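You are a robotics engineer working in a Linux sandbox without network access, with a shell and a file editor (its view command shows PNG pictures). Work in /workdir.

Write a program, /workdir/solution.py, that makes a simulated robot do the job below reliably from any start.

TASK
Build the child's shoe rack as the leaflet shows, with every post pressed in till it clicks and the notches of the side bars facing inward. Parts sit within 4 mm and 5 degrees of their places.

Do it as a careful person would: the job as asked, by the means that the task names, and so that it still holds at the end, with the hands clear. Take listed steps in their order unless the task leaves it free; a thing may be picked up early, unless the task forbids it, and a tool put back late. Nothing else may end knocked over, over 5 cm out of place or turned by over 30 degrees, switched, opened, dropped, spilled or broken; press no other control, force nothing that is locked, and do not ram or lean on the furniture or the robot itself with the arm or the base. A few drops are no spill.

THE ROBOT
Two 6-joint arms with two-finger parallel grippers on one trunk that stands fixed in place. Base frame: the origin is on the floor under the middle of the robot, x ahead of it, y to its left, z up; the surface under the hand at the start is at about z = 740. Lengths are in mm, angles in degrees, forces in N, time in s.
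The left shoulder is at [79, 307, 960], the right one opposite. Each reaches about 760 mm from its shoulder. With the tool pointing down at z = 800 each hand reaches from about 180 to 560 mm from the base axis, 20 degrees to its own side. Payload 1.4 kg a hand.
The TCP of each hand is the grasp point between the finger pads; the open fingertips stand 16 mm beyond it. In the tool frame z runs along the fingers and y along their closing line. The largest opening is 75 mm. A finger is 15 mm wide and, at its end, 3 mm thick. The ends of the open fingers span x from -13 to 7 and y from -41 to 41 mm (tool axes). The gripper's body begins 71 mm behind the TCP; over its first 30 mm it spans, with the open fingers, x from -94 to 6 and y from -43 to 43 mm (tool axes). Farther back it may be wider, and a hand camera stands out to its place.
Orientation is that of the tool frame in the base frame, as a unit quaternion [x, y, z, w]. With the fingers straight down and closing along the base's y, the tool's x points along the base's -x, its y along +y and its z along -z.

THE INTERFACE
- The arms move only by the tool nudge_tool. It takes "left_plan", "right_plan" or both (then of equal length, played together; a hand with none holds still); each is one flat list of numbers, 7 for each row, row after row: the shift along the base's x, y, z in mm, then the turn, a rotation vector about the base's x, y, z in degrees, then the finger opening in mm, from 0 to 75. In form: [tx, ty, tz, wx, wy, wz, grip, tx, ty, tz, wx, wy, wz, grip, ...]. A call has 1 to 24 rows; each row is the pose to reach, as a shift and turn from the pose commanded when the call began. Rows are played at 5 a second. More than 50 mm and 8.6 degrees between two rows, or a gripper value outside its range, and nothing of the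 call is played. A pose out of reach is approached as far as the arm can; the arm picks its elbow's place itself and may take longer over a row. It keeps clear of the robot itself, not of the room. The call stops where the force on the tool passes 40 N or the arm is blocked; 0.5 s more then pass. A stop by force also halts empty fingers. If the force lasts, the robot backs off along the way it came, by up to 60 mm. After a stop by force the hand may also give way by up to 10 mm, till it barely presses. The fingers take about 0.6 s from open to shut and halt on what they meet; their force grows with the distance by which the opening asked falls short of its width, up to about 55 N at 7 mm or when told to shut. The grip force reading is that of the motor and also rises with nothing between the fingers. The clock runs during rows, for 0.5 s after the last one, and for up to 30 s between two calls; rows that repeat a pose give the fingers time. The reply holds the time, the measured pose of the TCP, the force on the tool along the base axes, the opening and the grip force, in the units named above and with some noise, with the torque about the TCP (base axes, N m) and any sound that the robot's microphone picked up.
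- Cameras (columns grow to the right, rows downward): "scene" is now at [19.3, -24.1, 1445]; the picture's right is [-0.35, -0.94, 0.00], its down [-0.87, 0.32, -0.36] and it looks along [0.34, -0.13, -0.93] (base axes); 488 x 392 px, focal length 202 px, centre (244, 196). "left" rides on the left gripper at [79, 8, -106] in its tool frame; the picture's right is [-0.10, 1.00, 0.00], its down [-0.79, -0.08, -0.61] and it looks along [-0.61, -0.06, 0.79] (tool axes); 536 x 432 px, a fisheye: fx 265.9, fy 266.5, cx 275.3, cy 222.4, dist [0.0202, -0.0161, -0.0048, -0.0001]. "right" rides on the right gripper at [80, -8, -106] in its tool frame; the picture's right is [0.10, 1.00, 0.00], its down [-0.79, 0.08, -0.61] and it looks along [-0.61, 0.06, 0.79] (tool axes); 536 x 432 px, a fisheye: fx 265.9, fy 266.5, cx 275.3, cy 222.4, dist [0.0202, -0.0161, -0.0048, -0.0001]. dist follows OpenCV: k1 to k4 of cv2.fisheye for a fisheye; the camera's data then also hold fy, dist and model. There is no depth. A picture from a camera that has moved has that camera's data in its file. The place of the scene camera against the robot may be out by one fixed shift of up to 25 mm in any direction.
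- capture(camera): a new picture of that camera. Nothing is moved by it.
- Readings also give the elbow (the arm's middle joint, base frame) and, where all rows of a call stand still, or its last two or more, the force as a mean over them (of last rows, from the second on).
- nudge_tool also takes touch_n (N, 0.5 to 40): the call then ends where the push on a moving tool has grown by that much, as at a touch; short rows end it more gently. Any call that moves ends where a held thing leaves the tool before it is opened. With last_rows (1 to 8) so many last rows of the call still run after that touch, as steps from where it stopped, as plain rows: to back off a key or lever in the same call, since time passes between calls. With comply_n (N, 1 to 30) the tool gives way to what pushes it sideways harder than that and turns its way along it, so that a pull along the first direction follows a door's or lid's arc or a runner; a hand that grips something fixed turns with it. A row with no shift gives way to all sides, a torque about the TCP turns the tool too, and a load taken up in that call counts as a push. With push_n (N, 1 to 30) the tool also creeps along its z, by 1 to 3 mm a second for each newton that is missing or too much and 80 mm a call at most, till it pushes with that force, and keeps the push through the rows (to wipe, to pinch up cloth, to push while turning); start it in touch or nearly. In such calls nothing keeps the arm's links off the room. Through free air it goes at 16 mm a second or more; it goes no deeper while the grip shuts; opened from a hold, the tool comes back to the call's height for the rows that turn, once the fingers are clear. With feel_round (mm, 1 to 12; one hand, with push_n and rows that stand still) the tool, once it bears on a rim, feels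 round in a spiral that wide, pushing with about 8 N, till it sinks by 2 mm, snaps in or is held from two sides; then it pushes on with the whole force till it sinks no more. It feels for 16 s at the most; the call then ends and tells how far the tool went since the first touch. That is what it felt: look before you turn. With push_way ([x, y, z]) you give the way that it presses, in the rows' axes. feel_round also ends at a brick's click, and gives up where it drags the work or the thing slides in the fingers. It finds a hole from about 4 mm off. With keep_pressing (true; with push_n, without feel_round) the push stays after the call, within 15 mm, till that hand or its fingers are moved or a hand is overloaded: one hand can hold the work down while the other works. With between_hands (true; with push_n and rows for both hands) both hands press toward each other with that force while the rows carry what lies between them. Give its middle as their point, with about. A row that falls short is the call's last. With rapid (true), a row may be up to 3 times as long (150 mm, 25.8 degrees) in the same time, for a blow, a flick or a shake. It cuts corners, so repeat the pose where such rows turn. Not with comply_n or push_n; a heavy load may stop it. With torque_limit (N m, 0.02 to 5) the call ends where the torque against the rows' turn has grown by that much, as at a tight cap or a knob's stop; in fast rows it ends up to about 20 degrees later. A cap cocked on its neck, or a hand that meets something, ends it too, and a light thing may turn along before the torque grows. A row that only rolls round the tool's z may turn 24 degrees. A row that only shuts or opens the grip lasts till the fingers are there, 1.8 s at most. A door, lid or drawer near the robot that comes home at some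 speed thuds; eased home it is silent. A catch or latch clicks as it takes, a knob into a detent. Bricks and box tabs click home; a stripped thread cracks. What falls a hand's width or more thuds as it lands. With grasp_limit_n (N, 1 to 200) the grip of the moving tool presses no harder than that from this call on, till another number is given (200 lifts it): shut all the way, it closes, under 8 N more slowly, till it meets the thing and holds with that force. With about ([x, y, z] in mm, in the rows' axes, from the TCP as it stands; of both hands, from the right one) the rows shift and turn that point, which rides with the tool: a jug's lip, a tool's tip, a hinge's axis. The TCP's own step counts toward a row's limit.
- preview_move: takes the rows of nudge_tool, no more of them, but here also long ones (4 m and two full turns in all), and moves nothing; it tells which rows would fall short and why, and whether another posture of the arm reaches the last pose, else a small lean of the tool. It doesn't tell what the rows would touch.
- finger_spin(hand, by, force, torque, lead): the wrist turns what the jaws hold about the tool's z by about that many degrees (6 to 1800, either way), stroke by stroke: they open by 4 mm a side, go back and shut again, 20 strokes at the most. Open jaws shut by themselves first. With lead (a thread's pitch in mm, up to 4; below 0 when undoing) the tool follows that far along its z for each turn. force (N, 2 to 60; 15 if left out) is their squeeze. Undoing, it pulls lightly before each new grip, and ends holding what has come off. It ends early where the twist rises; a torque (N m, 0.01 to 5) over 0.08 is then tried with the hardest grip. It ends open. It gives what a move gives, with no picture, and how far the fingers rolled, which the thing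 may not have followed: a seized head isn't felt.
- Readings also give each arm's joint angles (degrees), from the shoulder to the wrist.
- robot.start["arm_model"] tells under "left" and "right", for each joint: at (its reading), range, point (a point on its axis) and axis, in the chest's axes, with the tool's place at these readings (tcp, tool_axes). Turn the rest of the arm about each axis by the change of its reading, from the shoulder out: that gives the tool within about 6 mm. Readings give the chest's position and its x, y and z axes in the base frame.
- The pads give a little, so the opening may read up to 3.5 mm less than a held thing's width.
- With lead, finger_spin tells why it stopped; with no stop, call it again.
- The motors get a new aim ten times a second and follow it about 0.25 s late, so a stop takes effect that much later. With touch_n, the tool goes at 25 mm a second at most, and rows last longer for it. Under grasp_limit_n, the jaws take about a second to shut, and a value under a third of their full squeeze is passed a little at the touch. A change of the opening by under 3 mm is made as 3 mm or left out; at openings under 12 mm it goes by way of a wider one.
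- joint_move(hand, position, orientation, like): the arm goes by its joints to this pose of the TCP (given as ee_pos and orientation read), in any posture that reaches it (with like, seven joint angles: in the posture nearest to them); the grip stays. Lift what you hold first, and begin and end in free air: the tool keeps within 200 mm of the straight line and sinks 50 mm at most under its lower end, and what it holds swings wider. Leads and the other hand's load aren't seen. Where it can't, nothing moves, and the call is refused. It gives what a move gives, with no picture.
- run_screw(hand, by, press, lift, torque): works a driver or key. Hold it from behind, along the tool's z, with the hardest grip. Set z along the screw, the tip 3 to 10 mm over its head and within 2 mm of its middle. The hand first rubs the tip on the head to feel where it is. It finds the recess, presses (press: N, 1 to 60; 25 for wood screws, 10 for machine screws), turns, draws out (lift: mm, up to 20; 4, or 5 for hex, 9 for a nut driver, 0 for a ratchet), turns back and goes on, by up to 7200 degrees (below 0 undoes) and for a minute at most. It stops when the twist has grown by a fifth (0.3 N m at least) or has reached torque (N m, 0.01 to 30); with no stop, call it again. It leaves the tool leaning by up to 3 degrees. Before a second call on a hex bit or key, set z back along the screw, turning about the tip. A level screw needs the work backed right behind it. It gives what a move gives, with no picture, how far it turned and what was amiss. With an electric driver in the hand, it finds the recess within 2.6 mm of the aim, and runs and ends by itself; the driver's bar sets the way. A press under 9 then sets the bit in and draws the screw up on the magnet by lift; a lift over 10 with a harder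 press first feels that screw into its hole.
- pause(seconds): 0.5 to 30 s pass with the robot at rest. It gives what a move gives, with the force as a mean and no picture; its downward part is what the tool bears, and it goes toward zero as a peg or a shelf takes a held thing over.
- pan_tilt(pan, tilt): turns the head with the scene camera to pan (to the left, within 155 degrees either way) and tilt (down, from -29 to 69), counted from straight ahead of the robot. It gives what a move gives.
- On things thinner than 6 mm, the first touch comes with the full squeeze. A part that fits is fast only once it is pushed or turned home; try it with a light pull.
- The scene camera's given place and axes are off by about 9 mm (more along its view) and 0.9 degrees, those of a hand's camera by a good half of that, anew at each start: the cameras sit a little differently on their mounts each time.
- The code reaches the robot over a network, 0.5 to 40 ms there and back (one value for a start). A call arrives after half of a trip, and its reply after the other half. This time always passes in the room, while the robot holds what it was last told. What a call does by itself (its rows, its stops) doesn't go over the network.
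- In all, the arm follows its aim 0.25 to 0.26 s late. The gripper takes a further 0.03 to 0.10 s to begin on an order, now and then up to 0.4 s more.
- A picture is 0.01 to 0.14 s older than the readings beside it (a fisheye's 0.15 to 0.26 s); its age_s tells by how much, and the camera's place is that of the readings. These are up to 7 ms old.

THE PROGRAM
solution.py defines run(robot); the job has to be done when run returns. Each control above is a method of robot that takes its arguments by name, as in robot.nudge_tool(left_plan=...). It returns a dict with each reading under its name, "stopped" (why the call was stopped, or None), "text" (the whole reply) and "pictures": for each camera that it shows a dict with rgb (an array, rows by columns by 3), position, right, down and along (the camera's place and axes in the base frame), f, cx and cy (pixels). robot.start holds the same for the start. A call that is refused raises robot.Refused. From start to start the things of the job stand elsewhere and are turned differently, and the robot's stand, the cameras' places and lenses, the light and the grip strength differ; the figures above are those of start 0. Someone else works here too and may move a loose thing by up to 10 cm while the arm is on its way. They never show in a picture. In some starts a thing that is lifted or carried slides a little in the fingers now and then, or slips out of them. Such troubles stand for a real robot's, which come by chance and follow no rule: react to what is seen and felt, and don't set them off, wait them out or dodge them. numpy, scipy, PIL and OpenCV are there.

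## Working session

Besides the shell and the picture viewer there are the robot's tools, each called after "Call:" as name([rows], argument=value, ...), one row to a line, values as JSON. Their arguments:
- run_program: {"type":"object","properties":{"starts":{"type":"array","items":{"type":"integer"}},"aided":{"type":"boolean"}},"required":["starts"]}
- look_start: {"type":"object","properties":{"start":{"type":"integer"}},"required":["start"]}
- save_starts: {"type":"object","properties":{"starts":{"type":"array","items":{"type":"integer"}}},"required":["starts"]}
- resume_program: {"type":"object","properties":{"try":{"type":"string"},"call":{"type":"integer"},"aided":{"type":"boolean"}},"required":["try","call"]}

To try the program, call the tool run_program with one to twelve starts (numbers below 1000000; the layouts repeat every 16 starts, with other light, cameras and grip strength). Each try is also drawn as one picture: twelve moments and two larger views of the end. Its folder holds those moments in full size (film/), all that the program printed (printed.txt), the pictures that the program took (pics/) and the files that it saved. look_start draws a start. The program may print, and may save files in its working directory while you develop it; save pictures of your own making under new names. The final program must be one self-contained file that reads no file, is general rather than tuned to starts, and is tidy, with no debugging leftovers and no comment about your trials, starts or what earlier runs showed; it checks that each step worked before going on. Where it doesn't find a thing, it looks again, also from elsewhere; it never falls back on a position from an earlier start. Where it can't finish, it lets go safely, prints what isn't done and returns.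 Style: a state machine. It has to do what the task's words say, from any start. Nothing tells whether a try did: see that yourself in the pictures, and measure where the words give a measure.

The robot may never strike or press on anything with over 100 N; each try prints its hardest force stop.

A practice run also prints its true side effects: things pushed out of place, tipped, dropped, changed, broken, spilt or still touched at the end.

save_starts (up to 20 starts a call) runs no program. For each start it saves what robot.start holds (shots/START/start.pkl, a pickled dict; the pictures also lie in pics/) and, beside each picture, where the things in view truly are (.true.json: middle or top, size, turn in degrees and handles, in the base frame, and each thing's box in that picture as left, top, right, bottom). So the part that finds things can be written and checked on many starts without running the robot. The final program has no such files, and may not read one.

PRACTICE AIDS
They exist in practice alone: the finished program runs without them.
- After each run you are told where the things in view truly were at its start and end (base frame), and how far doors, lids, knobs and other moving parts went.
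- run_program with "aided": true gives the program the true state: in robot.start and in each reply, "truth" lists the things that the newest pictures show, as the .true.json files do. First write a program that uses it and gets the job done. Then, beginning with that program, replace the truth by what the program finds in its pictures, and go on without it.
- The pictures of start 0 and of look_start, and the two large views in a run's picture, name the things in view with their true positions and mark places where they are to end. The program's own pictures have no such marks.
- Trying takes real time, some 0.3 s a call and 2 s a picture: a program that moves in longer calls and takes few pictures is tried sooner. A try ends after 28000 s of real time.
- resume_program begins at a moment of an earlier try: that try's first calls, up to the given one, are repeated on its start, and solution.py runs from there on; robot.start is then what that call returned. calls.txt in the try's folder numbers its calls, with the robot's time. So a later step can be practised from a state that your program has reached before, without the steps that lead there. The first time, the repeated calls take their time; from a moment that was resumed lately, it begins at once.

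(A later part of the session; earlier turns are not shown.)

View /workdir/v/a.png

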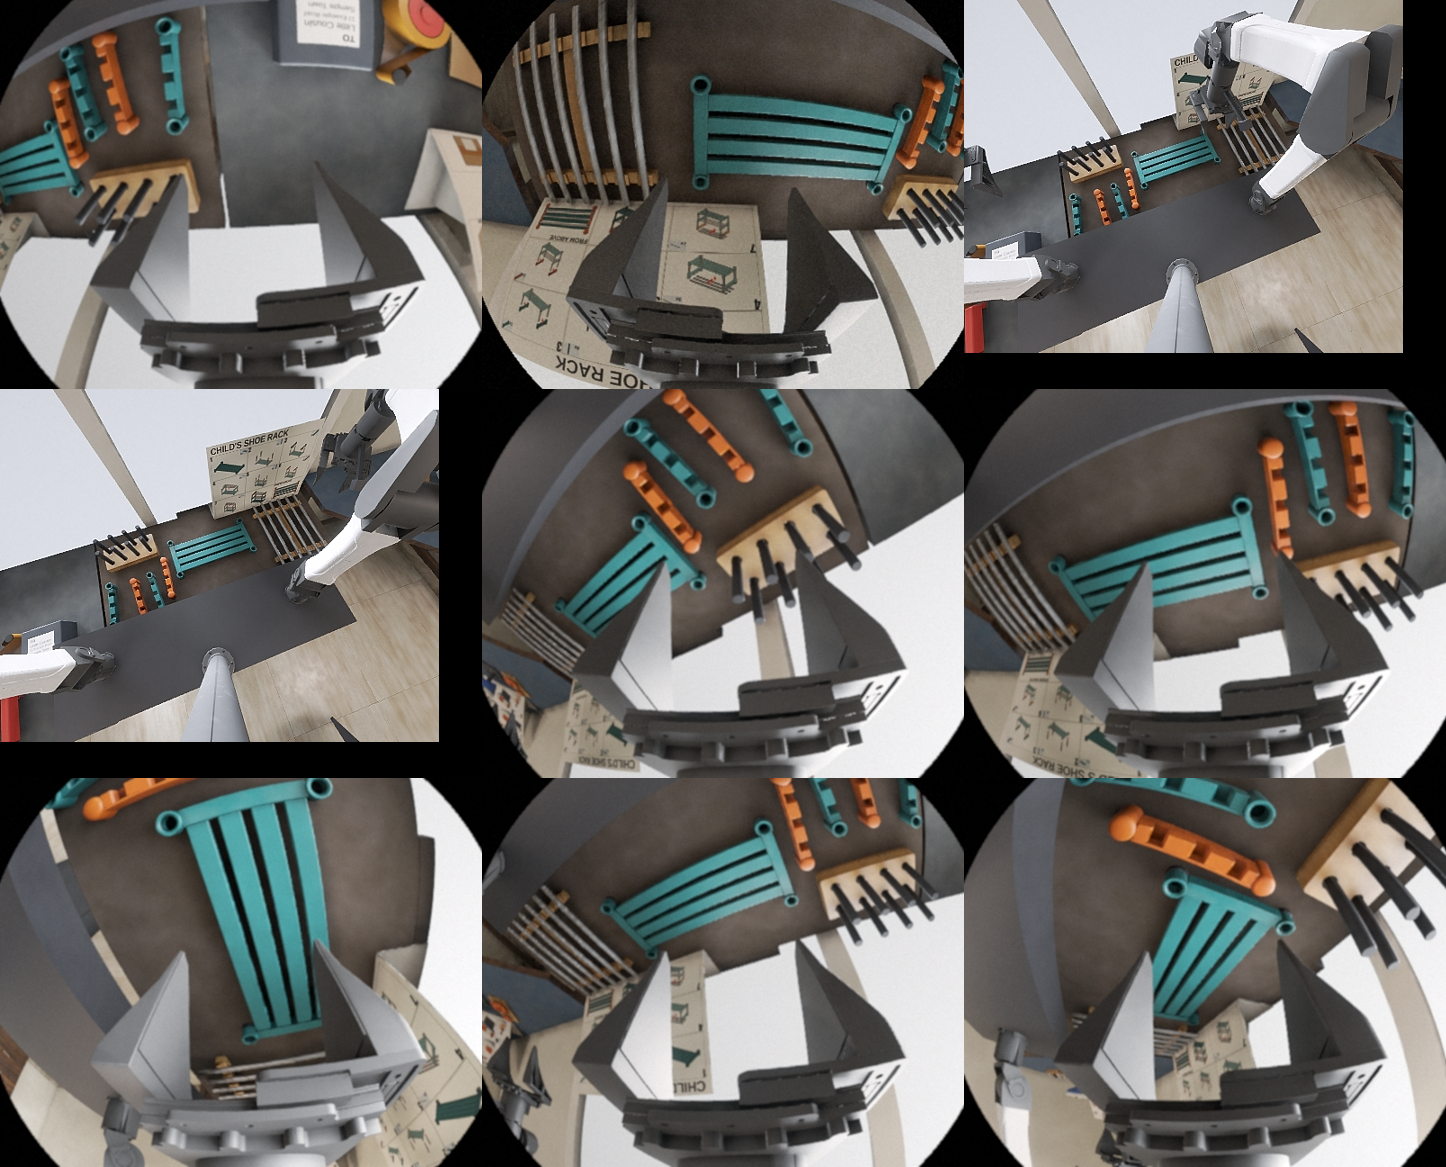

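View /workdir/v/b.png

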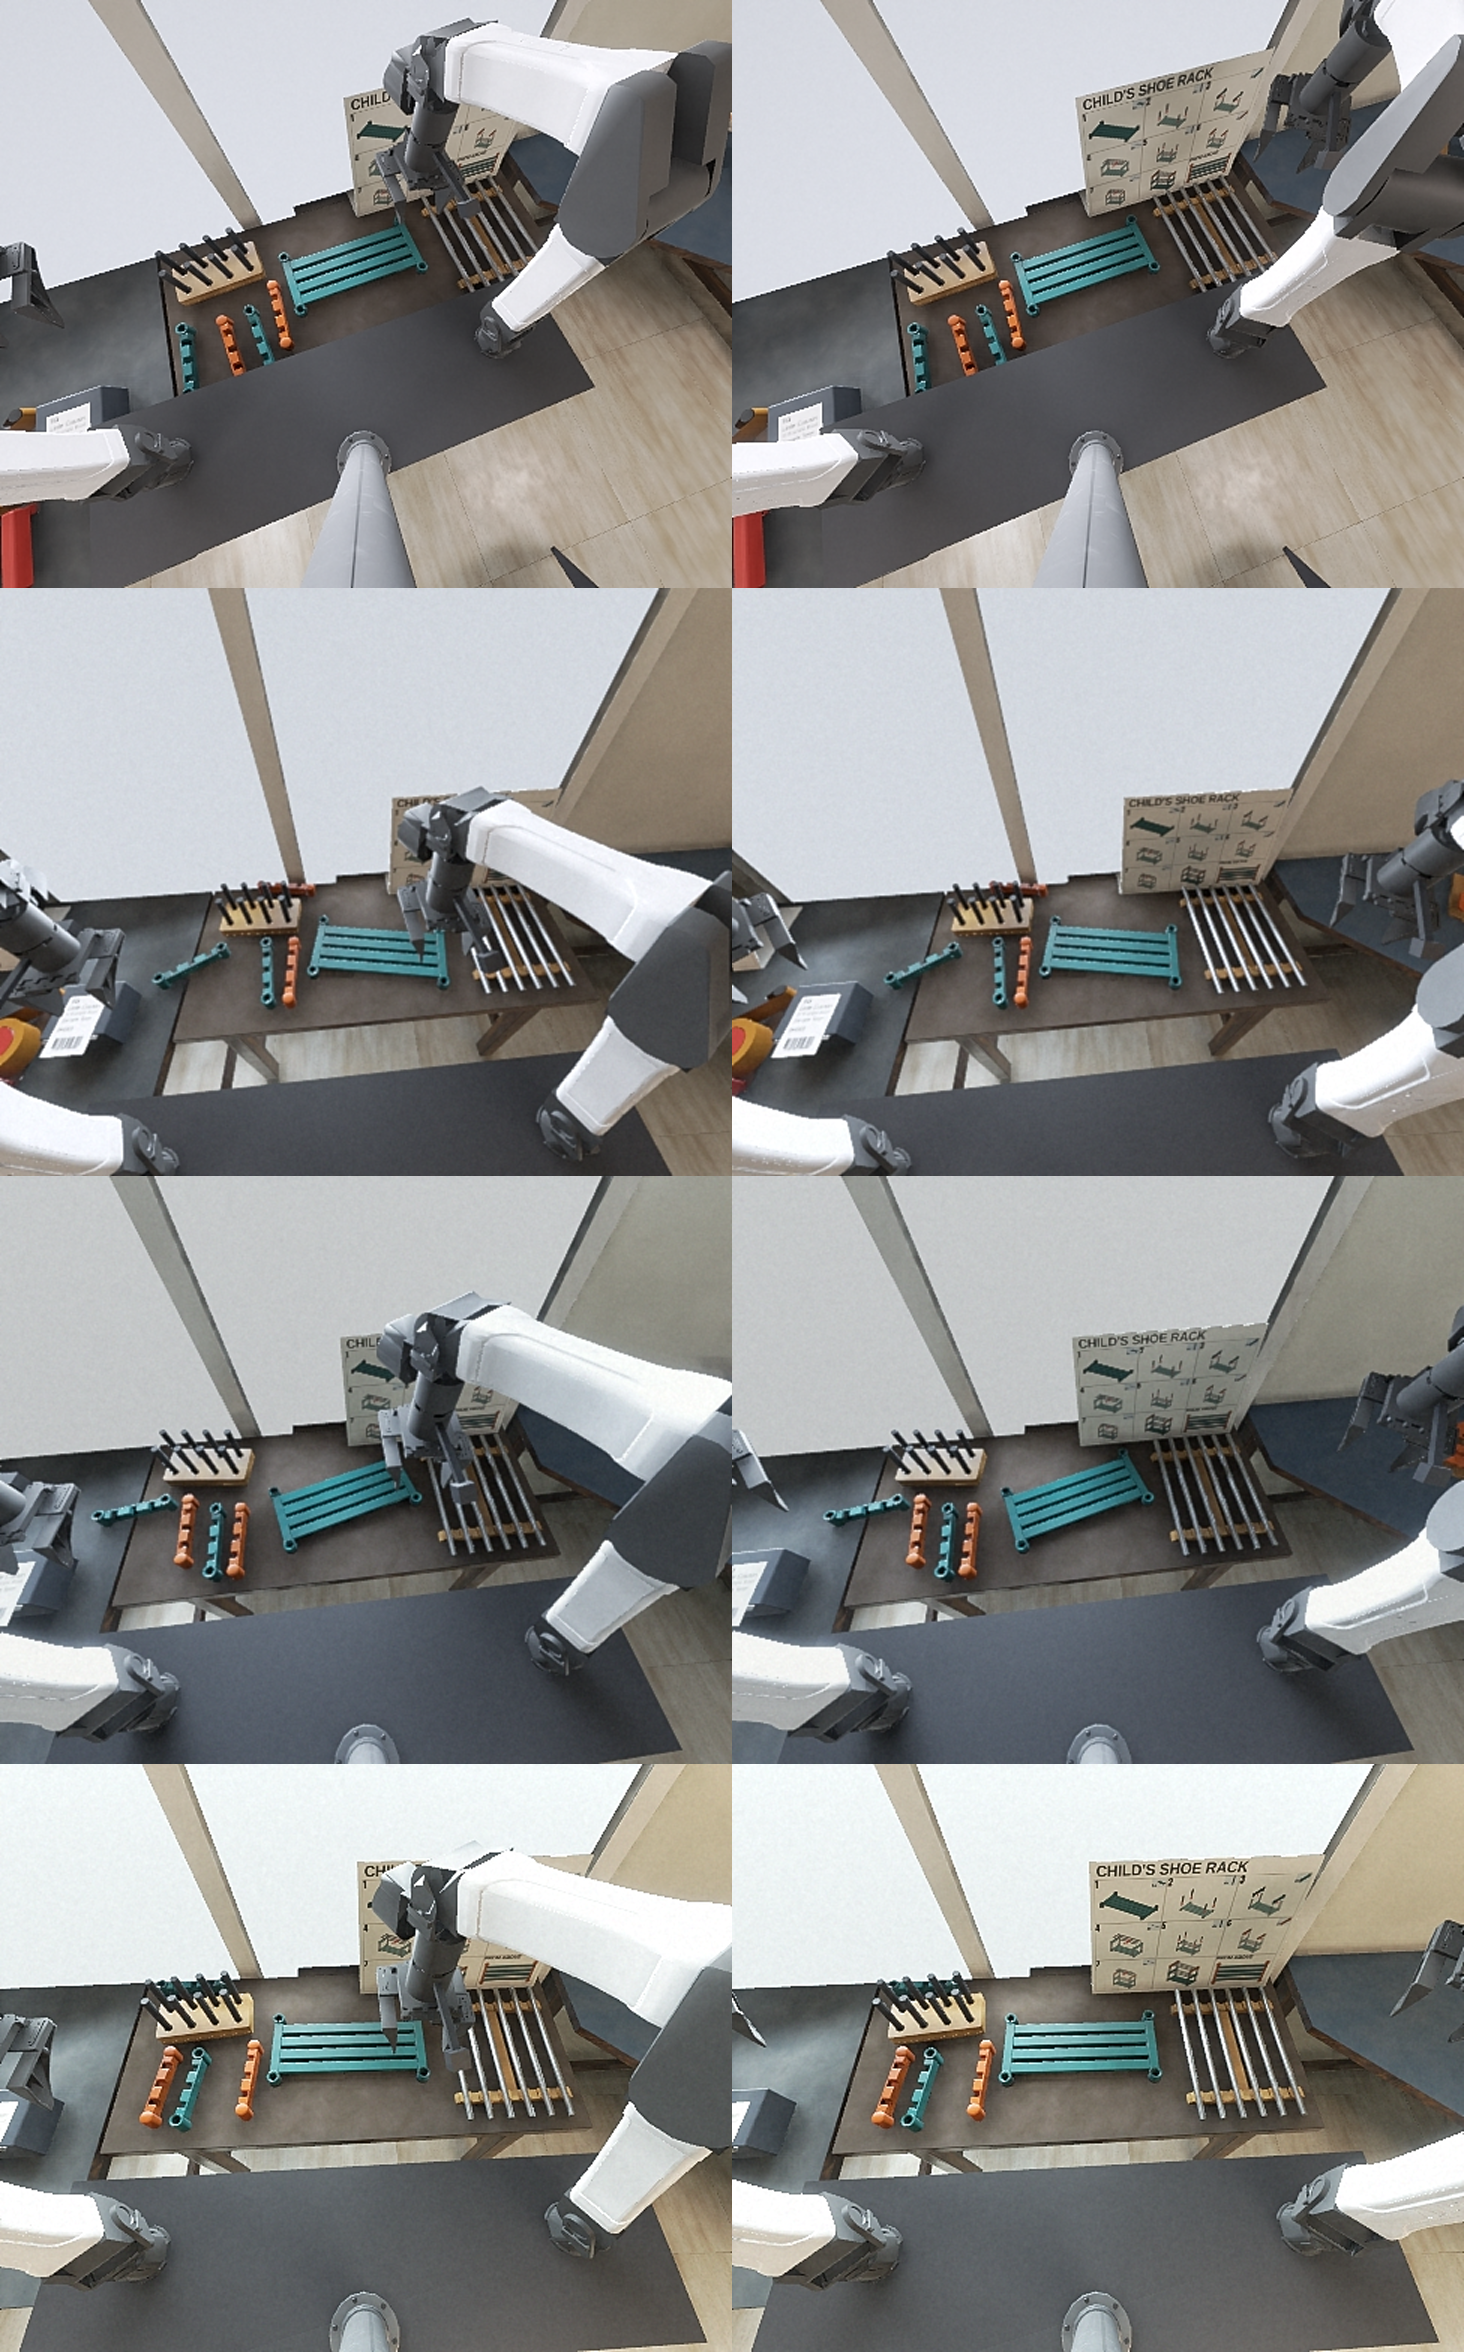

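```bash
cd /workdir/dev; cat > t14.py <<'E'
import pickle,json,sys
sys.path.insert(0,'..')
from mont import mont
from shp0 import *
out=[]
for s in range(16):
    st=pickle.load(open(f'../shots/{s}/start.pkl','rb')); v=View(st['pictures']['scene'])
    th={}
    for c in('scene','left','right'):
        for t in json.load(open(f'../shots/{s}/pics/000_{c}.true.json'))['things']: th[(t['name'],tuple(t['centre']))]=t
    xs=np.arange(900,100,-2.5); ys=np.arange(700,-700,-2.5)
    o=v.ortho(pose(np.eye(3),[0,0,740]),xs,ys).transpose(1,0,2)
    L=o.mean(2); w=[]
    for y in(500,400,0,-50):
        j=np.argmin(abs(ys-y)); col=L[:,j]>190; k=np.argmin(col) ; w.append(xs[k])
    rails=[t['centre'] for t in th.values() if 'rail' in t['name']]
    sh=[t for t in th.values() if 'shelf' in t['name']][0]
    bl=[t['centre'] for t in th.values() if 'block' in t['name']]
    ps=np.array([t['centre'] for t in th.values() if 'post' in t['name']])
    print(s,'wall',w,'rail x',np.median([r[0] for r in rails]),'y',max(r[1] for r in rails if r[1]<-100),'shelf',sh['centre'][:2],sh['yaw'],'posts x',ps[:,0].min() if len(ps) else '',ps[:,0].max() if len(ps) else '',set(t['name'] for t in th.values())-{'rack post','rack rail','bottom shelf','middle side bar','top side bar'})
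    img=np.ascontiguousarray(np.clip(o,0,255).astype(np.uint8)[:,:,::-1])
    for x in range(200,900,100): cv2.line(img,(0,int((900-x)/2.5)),(12,int((900-x)/2.5)),(0,0,255),1); cv2.putText(img,str(x),(14,int((900-x)/2.5)+4),0,.35,(0,0,255))
    cv2.putText(img,str(s),(500,20),0,.7,(0,0,255),2)
    out.append(img)
mont(out[:8],'../v/a.png',2,1.2)
mont(out[8:],'../v/b.png',2,1.2)
E
python t14.py
```

```text
0 wall [np.float64(565.0), np.float64(565.0), np.float64(562.5), np.float64(592.5)] rail x 325.0 y -359.0 shelf [357.0, -115.0] -89.0 posts x 415.0 465.0 set()
1 wall [np.float64(900.0), np.float64(900.0), np.float64(857.5), np.float64(900.0)] rail x 369.0 y -144.0 shelf [392.0, 93.0] -88.0 posts x 454.0 535.0 set()
2 wall [np.float64(587.5), np.float64(900.0), np.float64(610.0), np.float64(840.0)] rail x 321.5 y -202.0 shelf [369.0, 33.0] -86.0 posts x 420.0 490.0 set()
3 wall [np.float64(702.5), np.float64(705.0), np.float64(740.0), np.float64(740.0)] rail x 475.0 y -308.0 shelf [451.0, -72.0] -100.0 posts x 554.0 609.0 set()
4 wall [np.float64(717.5), np.float64(727.5), np.float64(757.5), np.float64(760.0)] rail x 475.0 y -259.0 shelf [447.0, -34.0] -98.0 posts x 566.0 616.0 set()
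5 wall [np.float64(565.0), np.float64(620.0), np.float64(597.5), np.float64(597.5)] rail x 325.0 y -309.0 shelf [317.0, -78.0] -106.0 posts x 421.0 506.0 set()
6 wall [np.float64(757.5), np.float64(900.0), np.float64(900.0), np.float64(900.0)] rail x 475.0 y -159.0 shelf [494.0, 57.0] -91.0 posts x 571.0 621.0 set()
7 wall [np.float64(900.0), np.float64(900.0), np.float64(625.0), np.float64(625.0)] rail x 375.0 y -299.0 shelf [424.0, -10.0] -86.0 posts x 468.0 532.0 set()
8 wall [np.float64(687.5), np.float64(700.0), np.float64(700.0), np.float64(847.5)] rail x 423.0 y -223.0 shelf [409.0, 1.0] -94.0 posts x 521.0 603.0 set()
9 wall [np.float64(715.0), np.float64(715.0), np.float64(707.5), np.float64(900.0)] rail x 413.0 y -225.0 shelf [429.0, -1.0] -74.0 posts x 520.0 585.0 set()
10 wall [np.float64(617.5), np.float64(637.5), np.float64(647.5), np.float64(645.0)] rail x 371.0 y -322.0 shelf [390.0, -49.0] -93.0 posts x 459.0 521.0 set()
11 wall [np.float64(720.0), np.float64(782.5), np.float64(747.5), np.float64(747.5)] rail x 462.5 y -282.0 shelf [469.0, -39.0] -70.0 posts x 557.0 641.0 set()
12 wall [np.float64(565.0), np.float64(575.0), np.float64(602.5), np.float64(900.0)] rail x 316.0 y -216.0 shelf [351.0, 36.0] 96.0 posts x 401.0 451.0 set()
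13 wall [np.float64(737.5), np.float64(775.0), np.float64(775.0), np.float64(772.5)] rail x 468.5 y -276.0 shelf [487.0, -35.0] -91.0 posts x 556.0 605.0 set()
14 wall [np.float64(677.5), np.float64(697.5), np.float64(707.5), np.float64(900.0)] rail x 418.0 y -222.0 shelf [438.0, 10.0] -91.0 posts x 496.0 546.0 set()
15 wall [np.float64(620.0), np.float64(630.0), np.float64(645.0), np.float64(680.0)] rail x 365.0 y -230.0 shelf [375.0, 3.0] -80.0 posts x 457.0 545.0 set()
```

View /workdir/v/a.png

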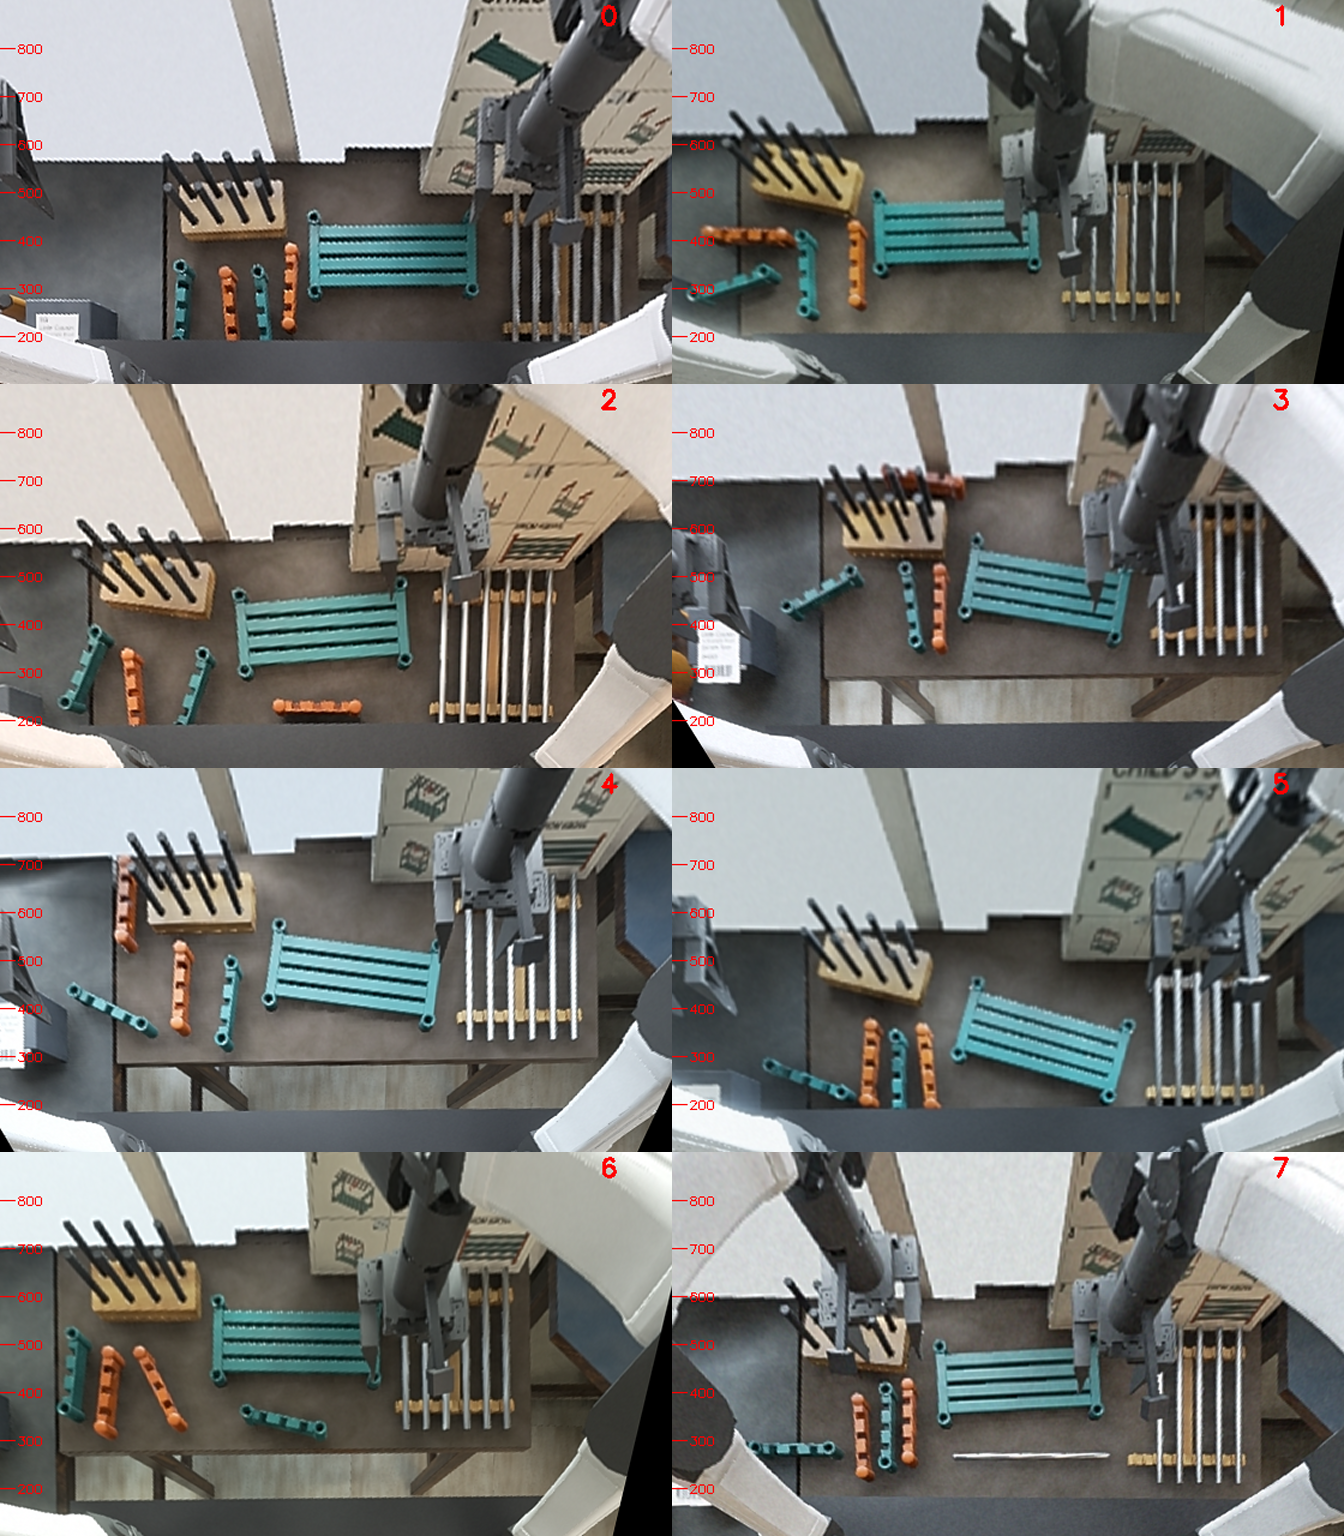

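View /workdir/v/b.png

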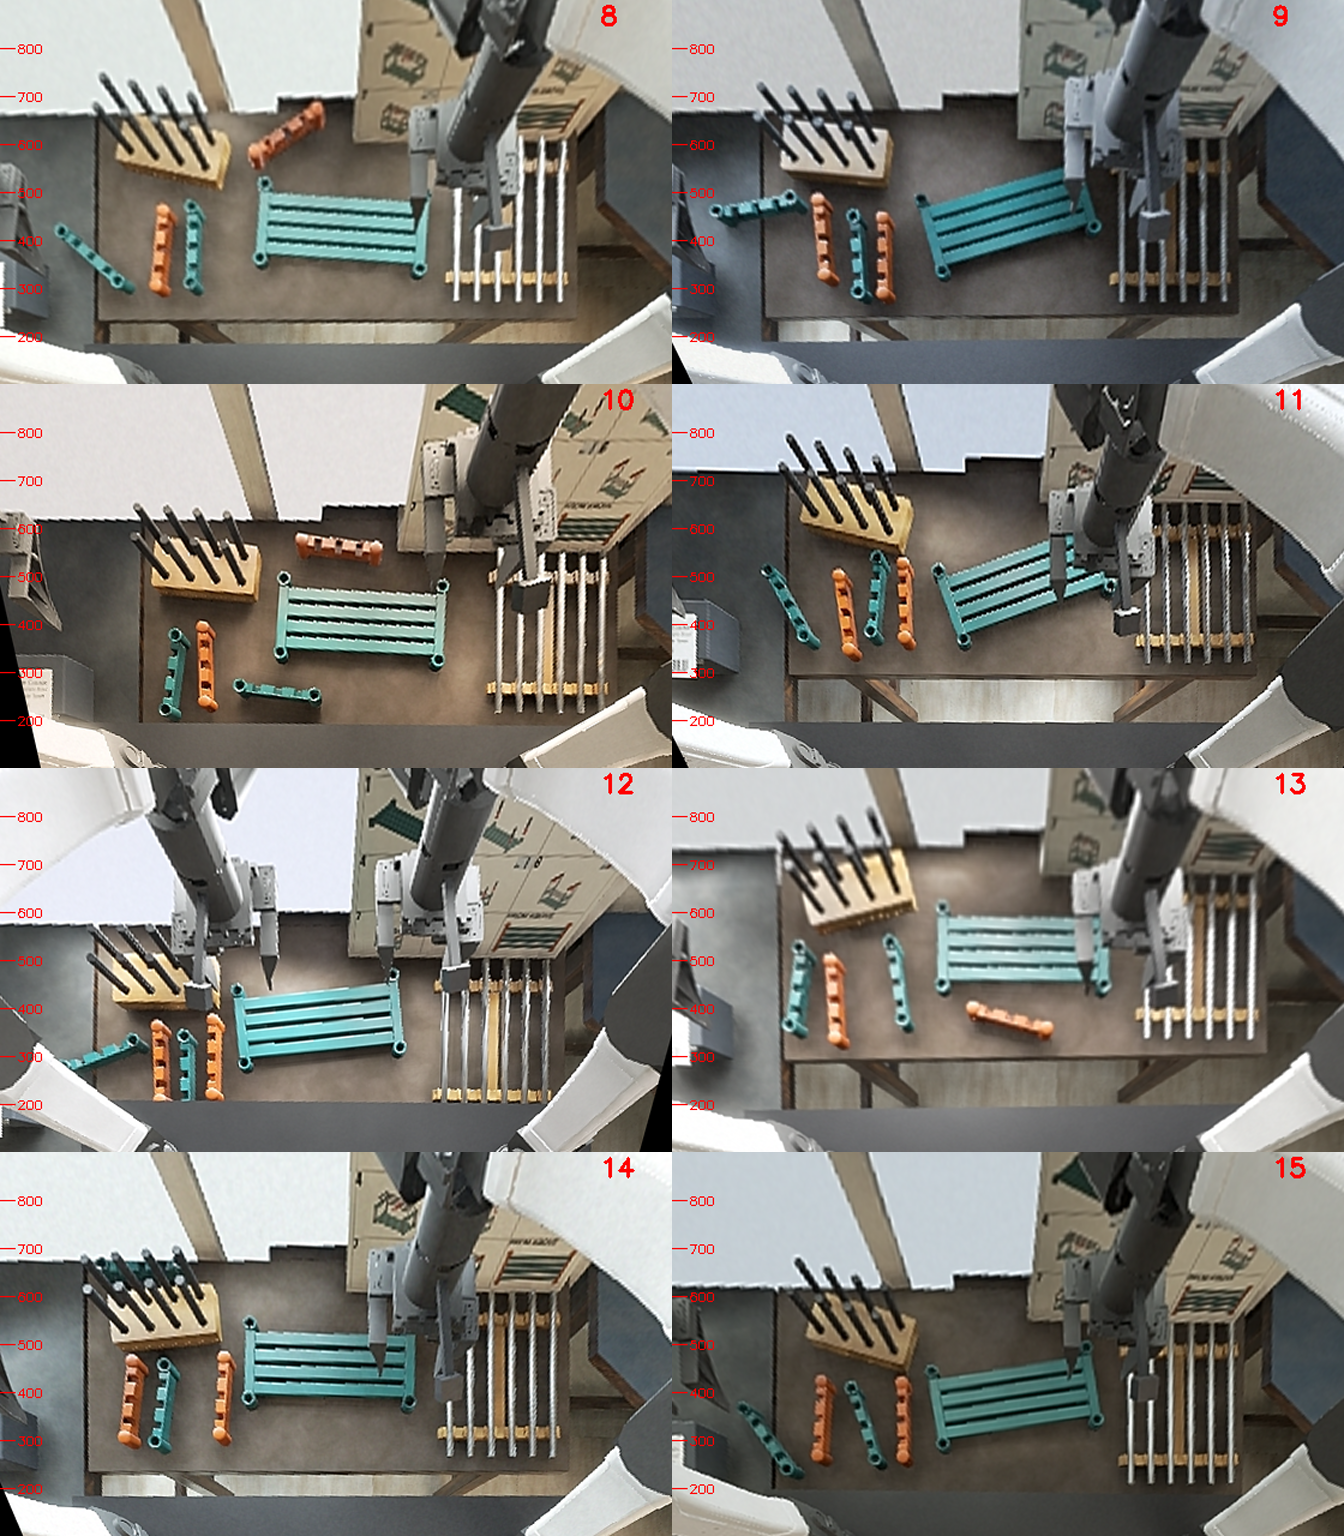

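```bash
cd /workdir/dev; cat > t15.py <<'E'
import sys,pickle; sys.path.insert(0,'/workdir/src')
from a_geometry import *
np.set_printoptions(precision=2,suppress=True,linewidth=180)
import matplotlib; matplotlib.use('Agg'); import matplotlib.pyplot as plt
fig,ax=plt.subplots(2,6,figsize=(20,10))
for ci,s in enumerate((0,3,9,14)):
    st=pickle.load(open(f'../runs/012_start{s}/start.pkl','rb')); L=pickle.load(open(f'../runs/012_start{s}/log.pkl','rb'))
    for hi,h in enumerate(HANDS):
        k=Kinematics(st,h); bad=False
        for e in L:
            if e['kind']!='move' or e['h']!=h: continue
            if e['r']['stopped']: bad=True
            if bad or len(e['aims'])<2 or abs(e['aims'][-1]-e['aims'][-2]).max()>1e-9: continue
            err=(e['aims'][-1]-e['q'])/DEG; tau=k.weight_torque(e['q'])
            for j in range(6):
                x=tau[j] if j else e['q'][0]/DEG
                ax[hi,j].plot(x+np.random.randn()*.002,err[j],{'ilc3':'.','ilc7':'x','cont':'+'}.get(e['tag'],'o'),color='rgbk'[ci],mfc='none')
for a in ax.ravel(): a.grid()
plt.tight_layout(); plt.savefig('../v/a.png',dpi=75)
E
python t15.py
```

```text
Traceback (most recent call last):
  File "/workdir/dev/t15.py", line 4, in <module>
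    import matplotlib; matplotlib.use('Agg'); import matplotlib.pyplot as plt
    ^^^^^^^^^^^^^^^^^
ModuleNotFoundError: No module named 'matplotlib'
```

View /workdir/v/a.png

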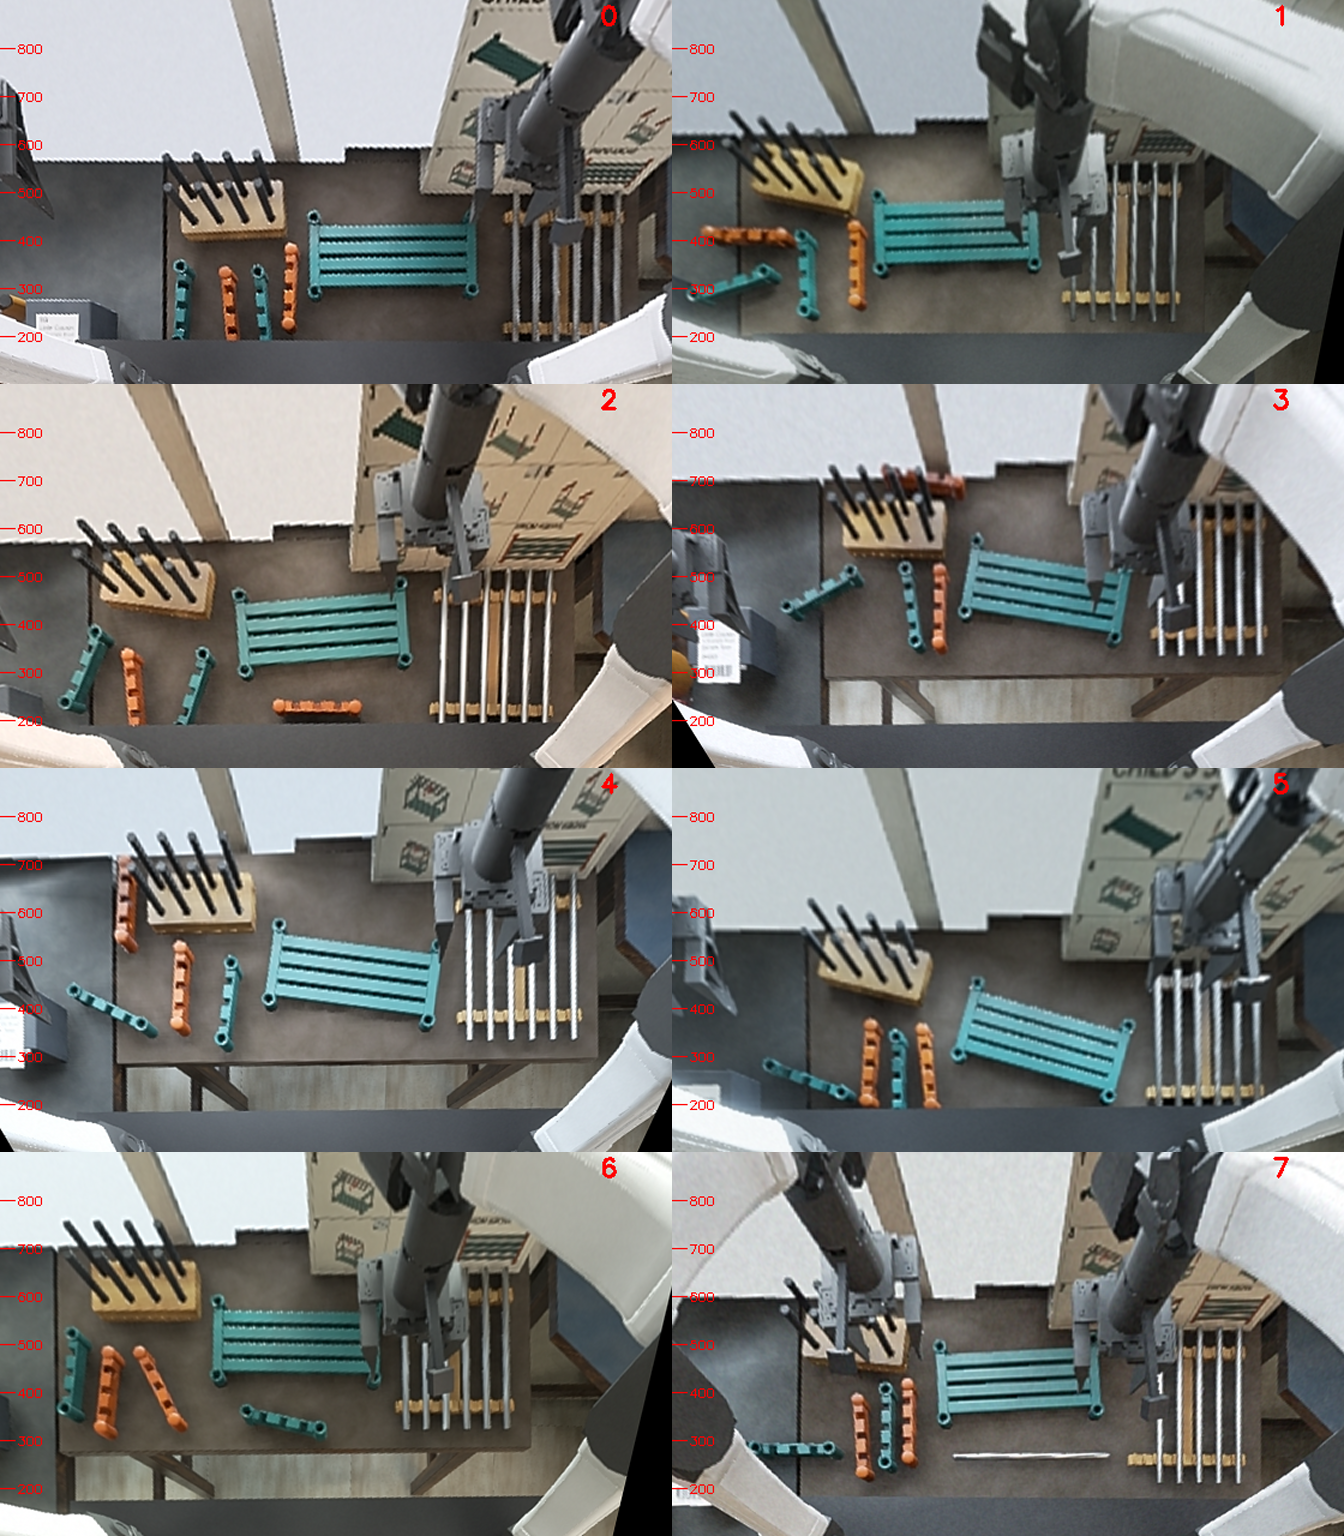

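```bash
cd /workdir/dev; cat > plot.py <<'E'
import numpy as np,cv2
COL=[(0,0,220),(0,150,0),(220,0,0),(0,0,0),(200,0,200),(0,160,200),(160,160,0),(100,100,255)]
def scatter(pts,w=240,h=380,title=''):
    """pts: x,y,colour index,marker"""
    img=np.full((h,w,3),255,np.uint8)
    if not len(pts): return img
    P=np.array([p[:2] for p in pts],float); lo,hi=P.min(0),P.max(0); pad=(hi-lo)*.08+1e-6; lo=lo-pad; hi=hi+pad
    f=lambda x,y:(int((x-lo[0])/(hi[0]-lo[0])*(w-30)+28),int((hi[1]-y)/(hi[1]-lo[1])*(h-20)))
    for a in(0,1):
        st=10**np.floor(np.log10((hi[a]-lo[a])/2)); st*=[1,2,5][int(np.searchsorted([6,12],(hi[a]-lo[a])/st))]
        for t in np.arange(np.ceil(lo[a]/st),np.floor(hi[a]/st)+1)*st:
            p,q=(f(t,lo[1]),f(t,hi[1])) if a==0 else (f(lo[0],t),f(hi[0],t)); cv2.line(img,p,q,(220,220,220),1); cv2.putText(img,'%g'%round(t,4),(p[0]-8,h-5) if a==0 else (0,p[1]+3),0,.33,(0,0,0))
    for x,y,c,m in pts:
        if m=='o': cv2.circle(img,f(x,y),3,COL[c%8],1)
        elif m=='.': cv2.circle(img,f(x,y),1,COL[c%8],-1)
        else: cv2.drawMarker(img,f(x,y),COL[c%8],{'x':1,'+':0}[m],6)
    cv2.putText(img,title,(35,12),0,.45,(0,0,0)); return img
E
cat > t15.py <<'E'
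import sys,pickle; sys.path[:0]=['/workdir/src','/workdir']
from a_geometry import *
from plot import *
from mont import mont
np.set_printoptions(precision=2,suppress=True,linewidth=180)
A=[[] for _ in range(12)]
for ci,s in enumerate((0,3,9,14)):
    st=pickle.load(open(f'../runs/012_start{s}/start.pkl','rb')); L=pickle.load(open(f'../runs/012_start{s}/log.pkl','rb'))
    for hi,h in enumerate(HANDS):
        k=Kinematics(st,h); bad=False
        for e in L:
            if e['kind']!='move' or e['h']!=h: continue
            if e['r']['stopped']: bad=True
            if bad or len(e['aims'])<2 or abs(e['aims'][-1]-e['aims'][-2]).max()>1e-9: continue
            err=(e['aims'][-1]-e['q'])/DEG; tau=k.weight_torque(e['q'])
            for j in range(6):
                x=tau[j] if j else e['q'][0]/DEG
                A[hi*6+j].append((x+np.random.randn()*.002,err[j],ci,{'ilc3':'.','ilc7':'x','cont':'+'}.get(e['tag'],'o')))
mont([scatter(a,260,480,f'J{i%6+1}') for i,a in enumerate(A)],'../v/a.png',6)
E
python t15.py
```

```text
(no output)
```

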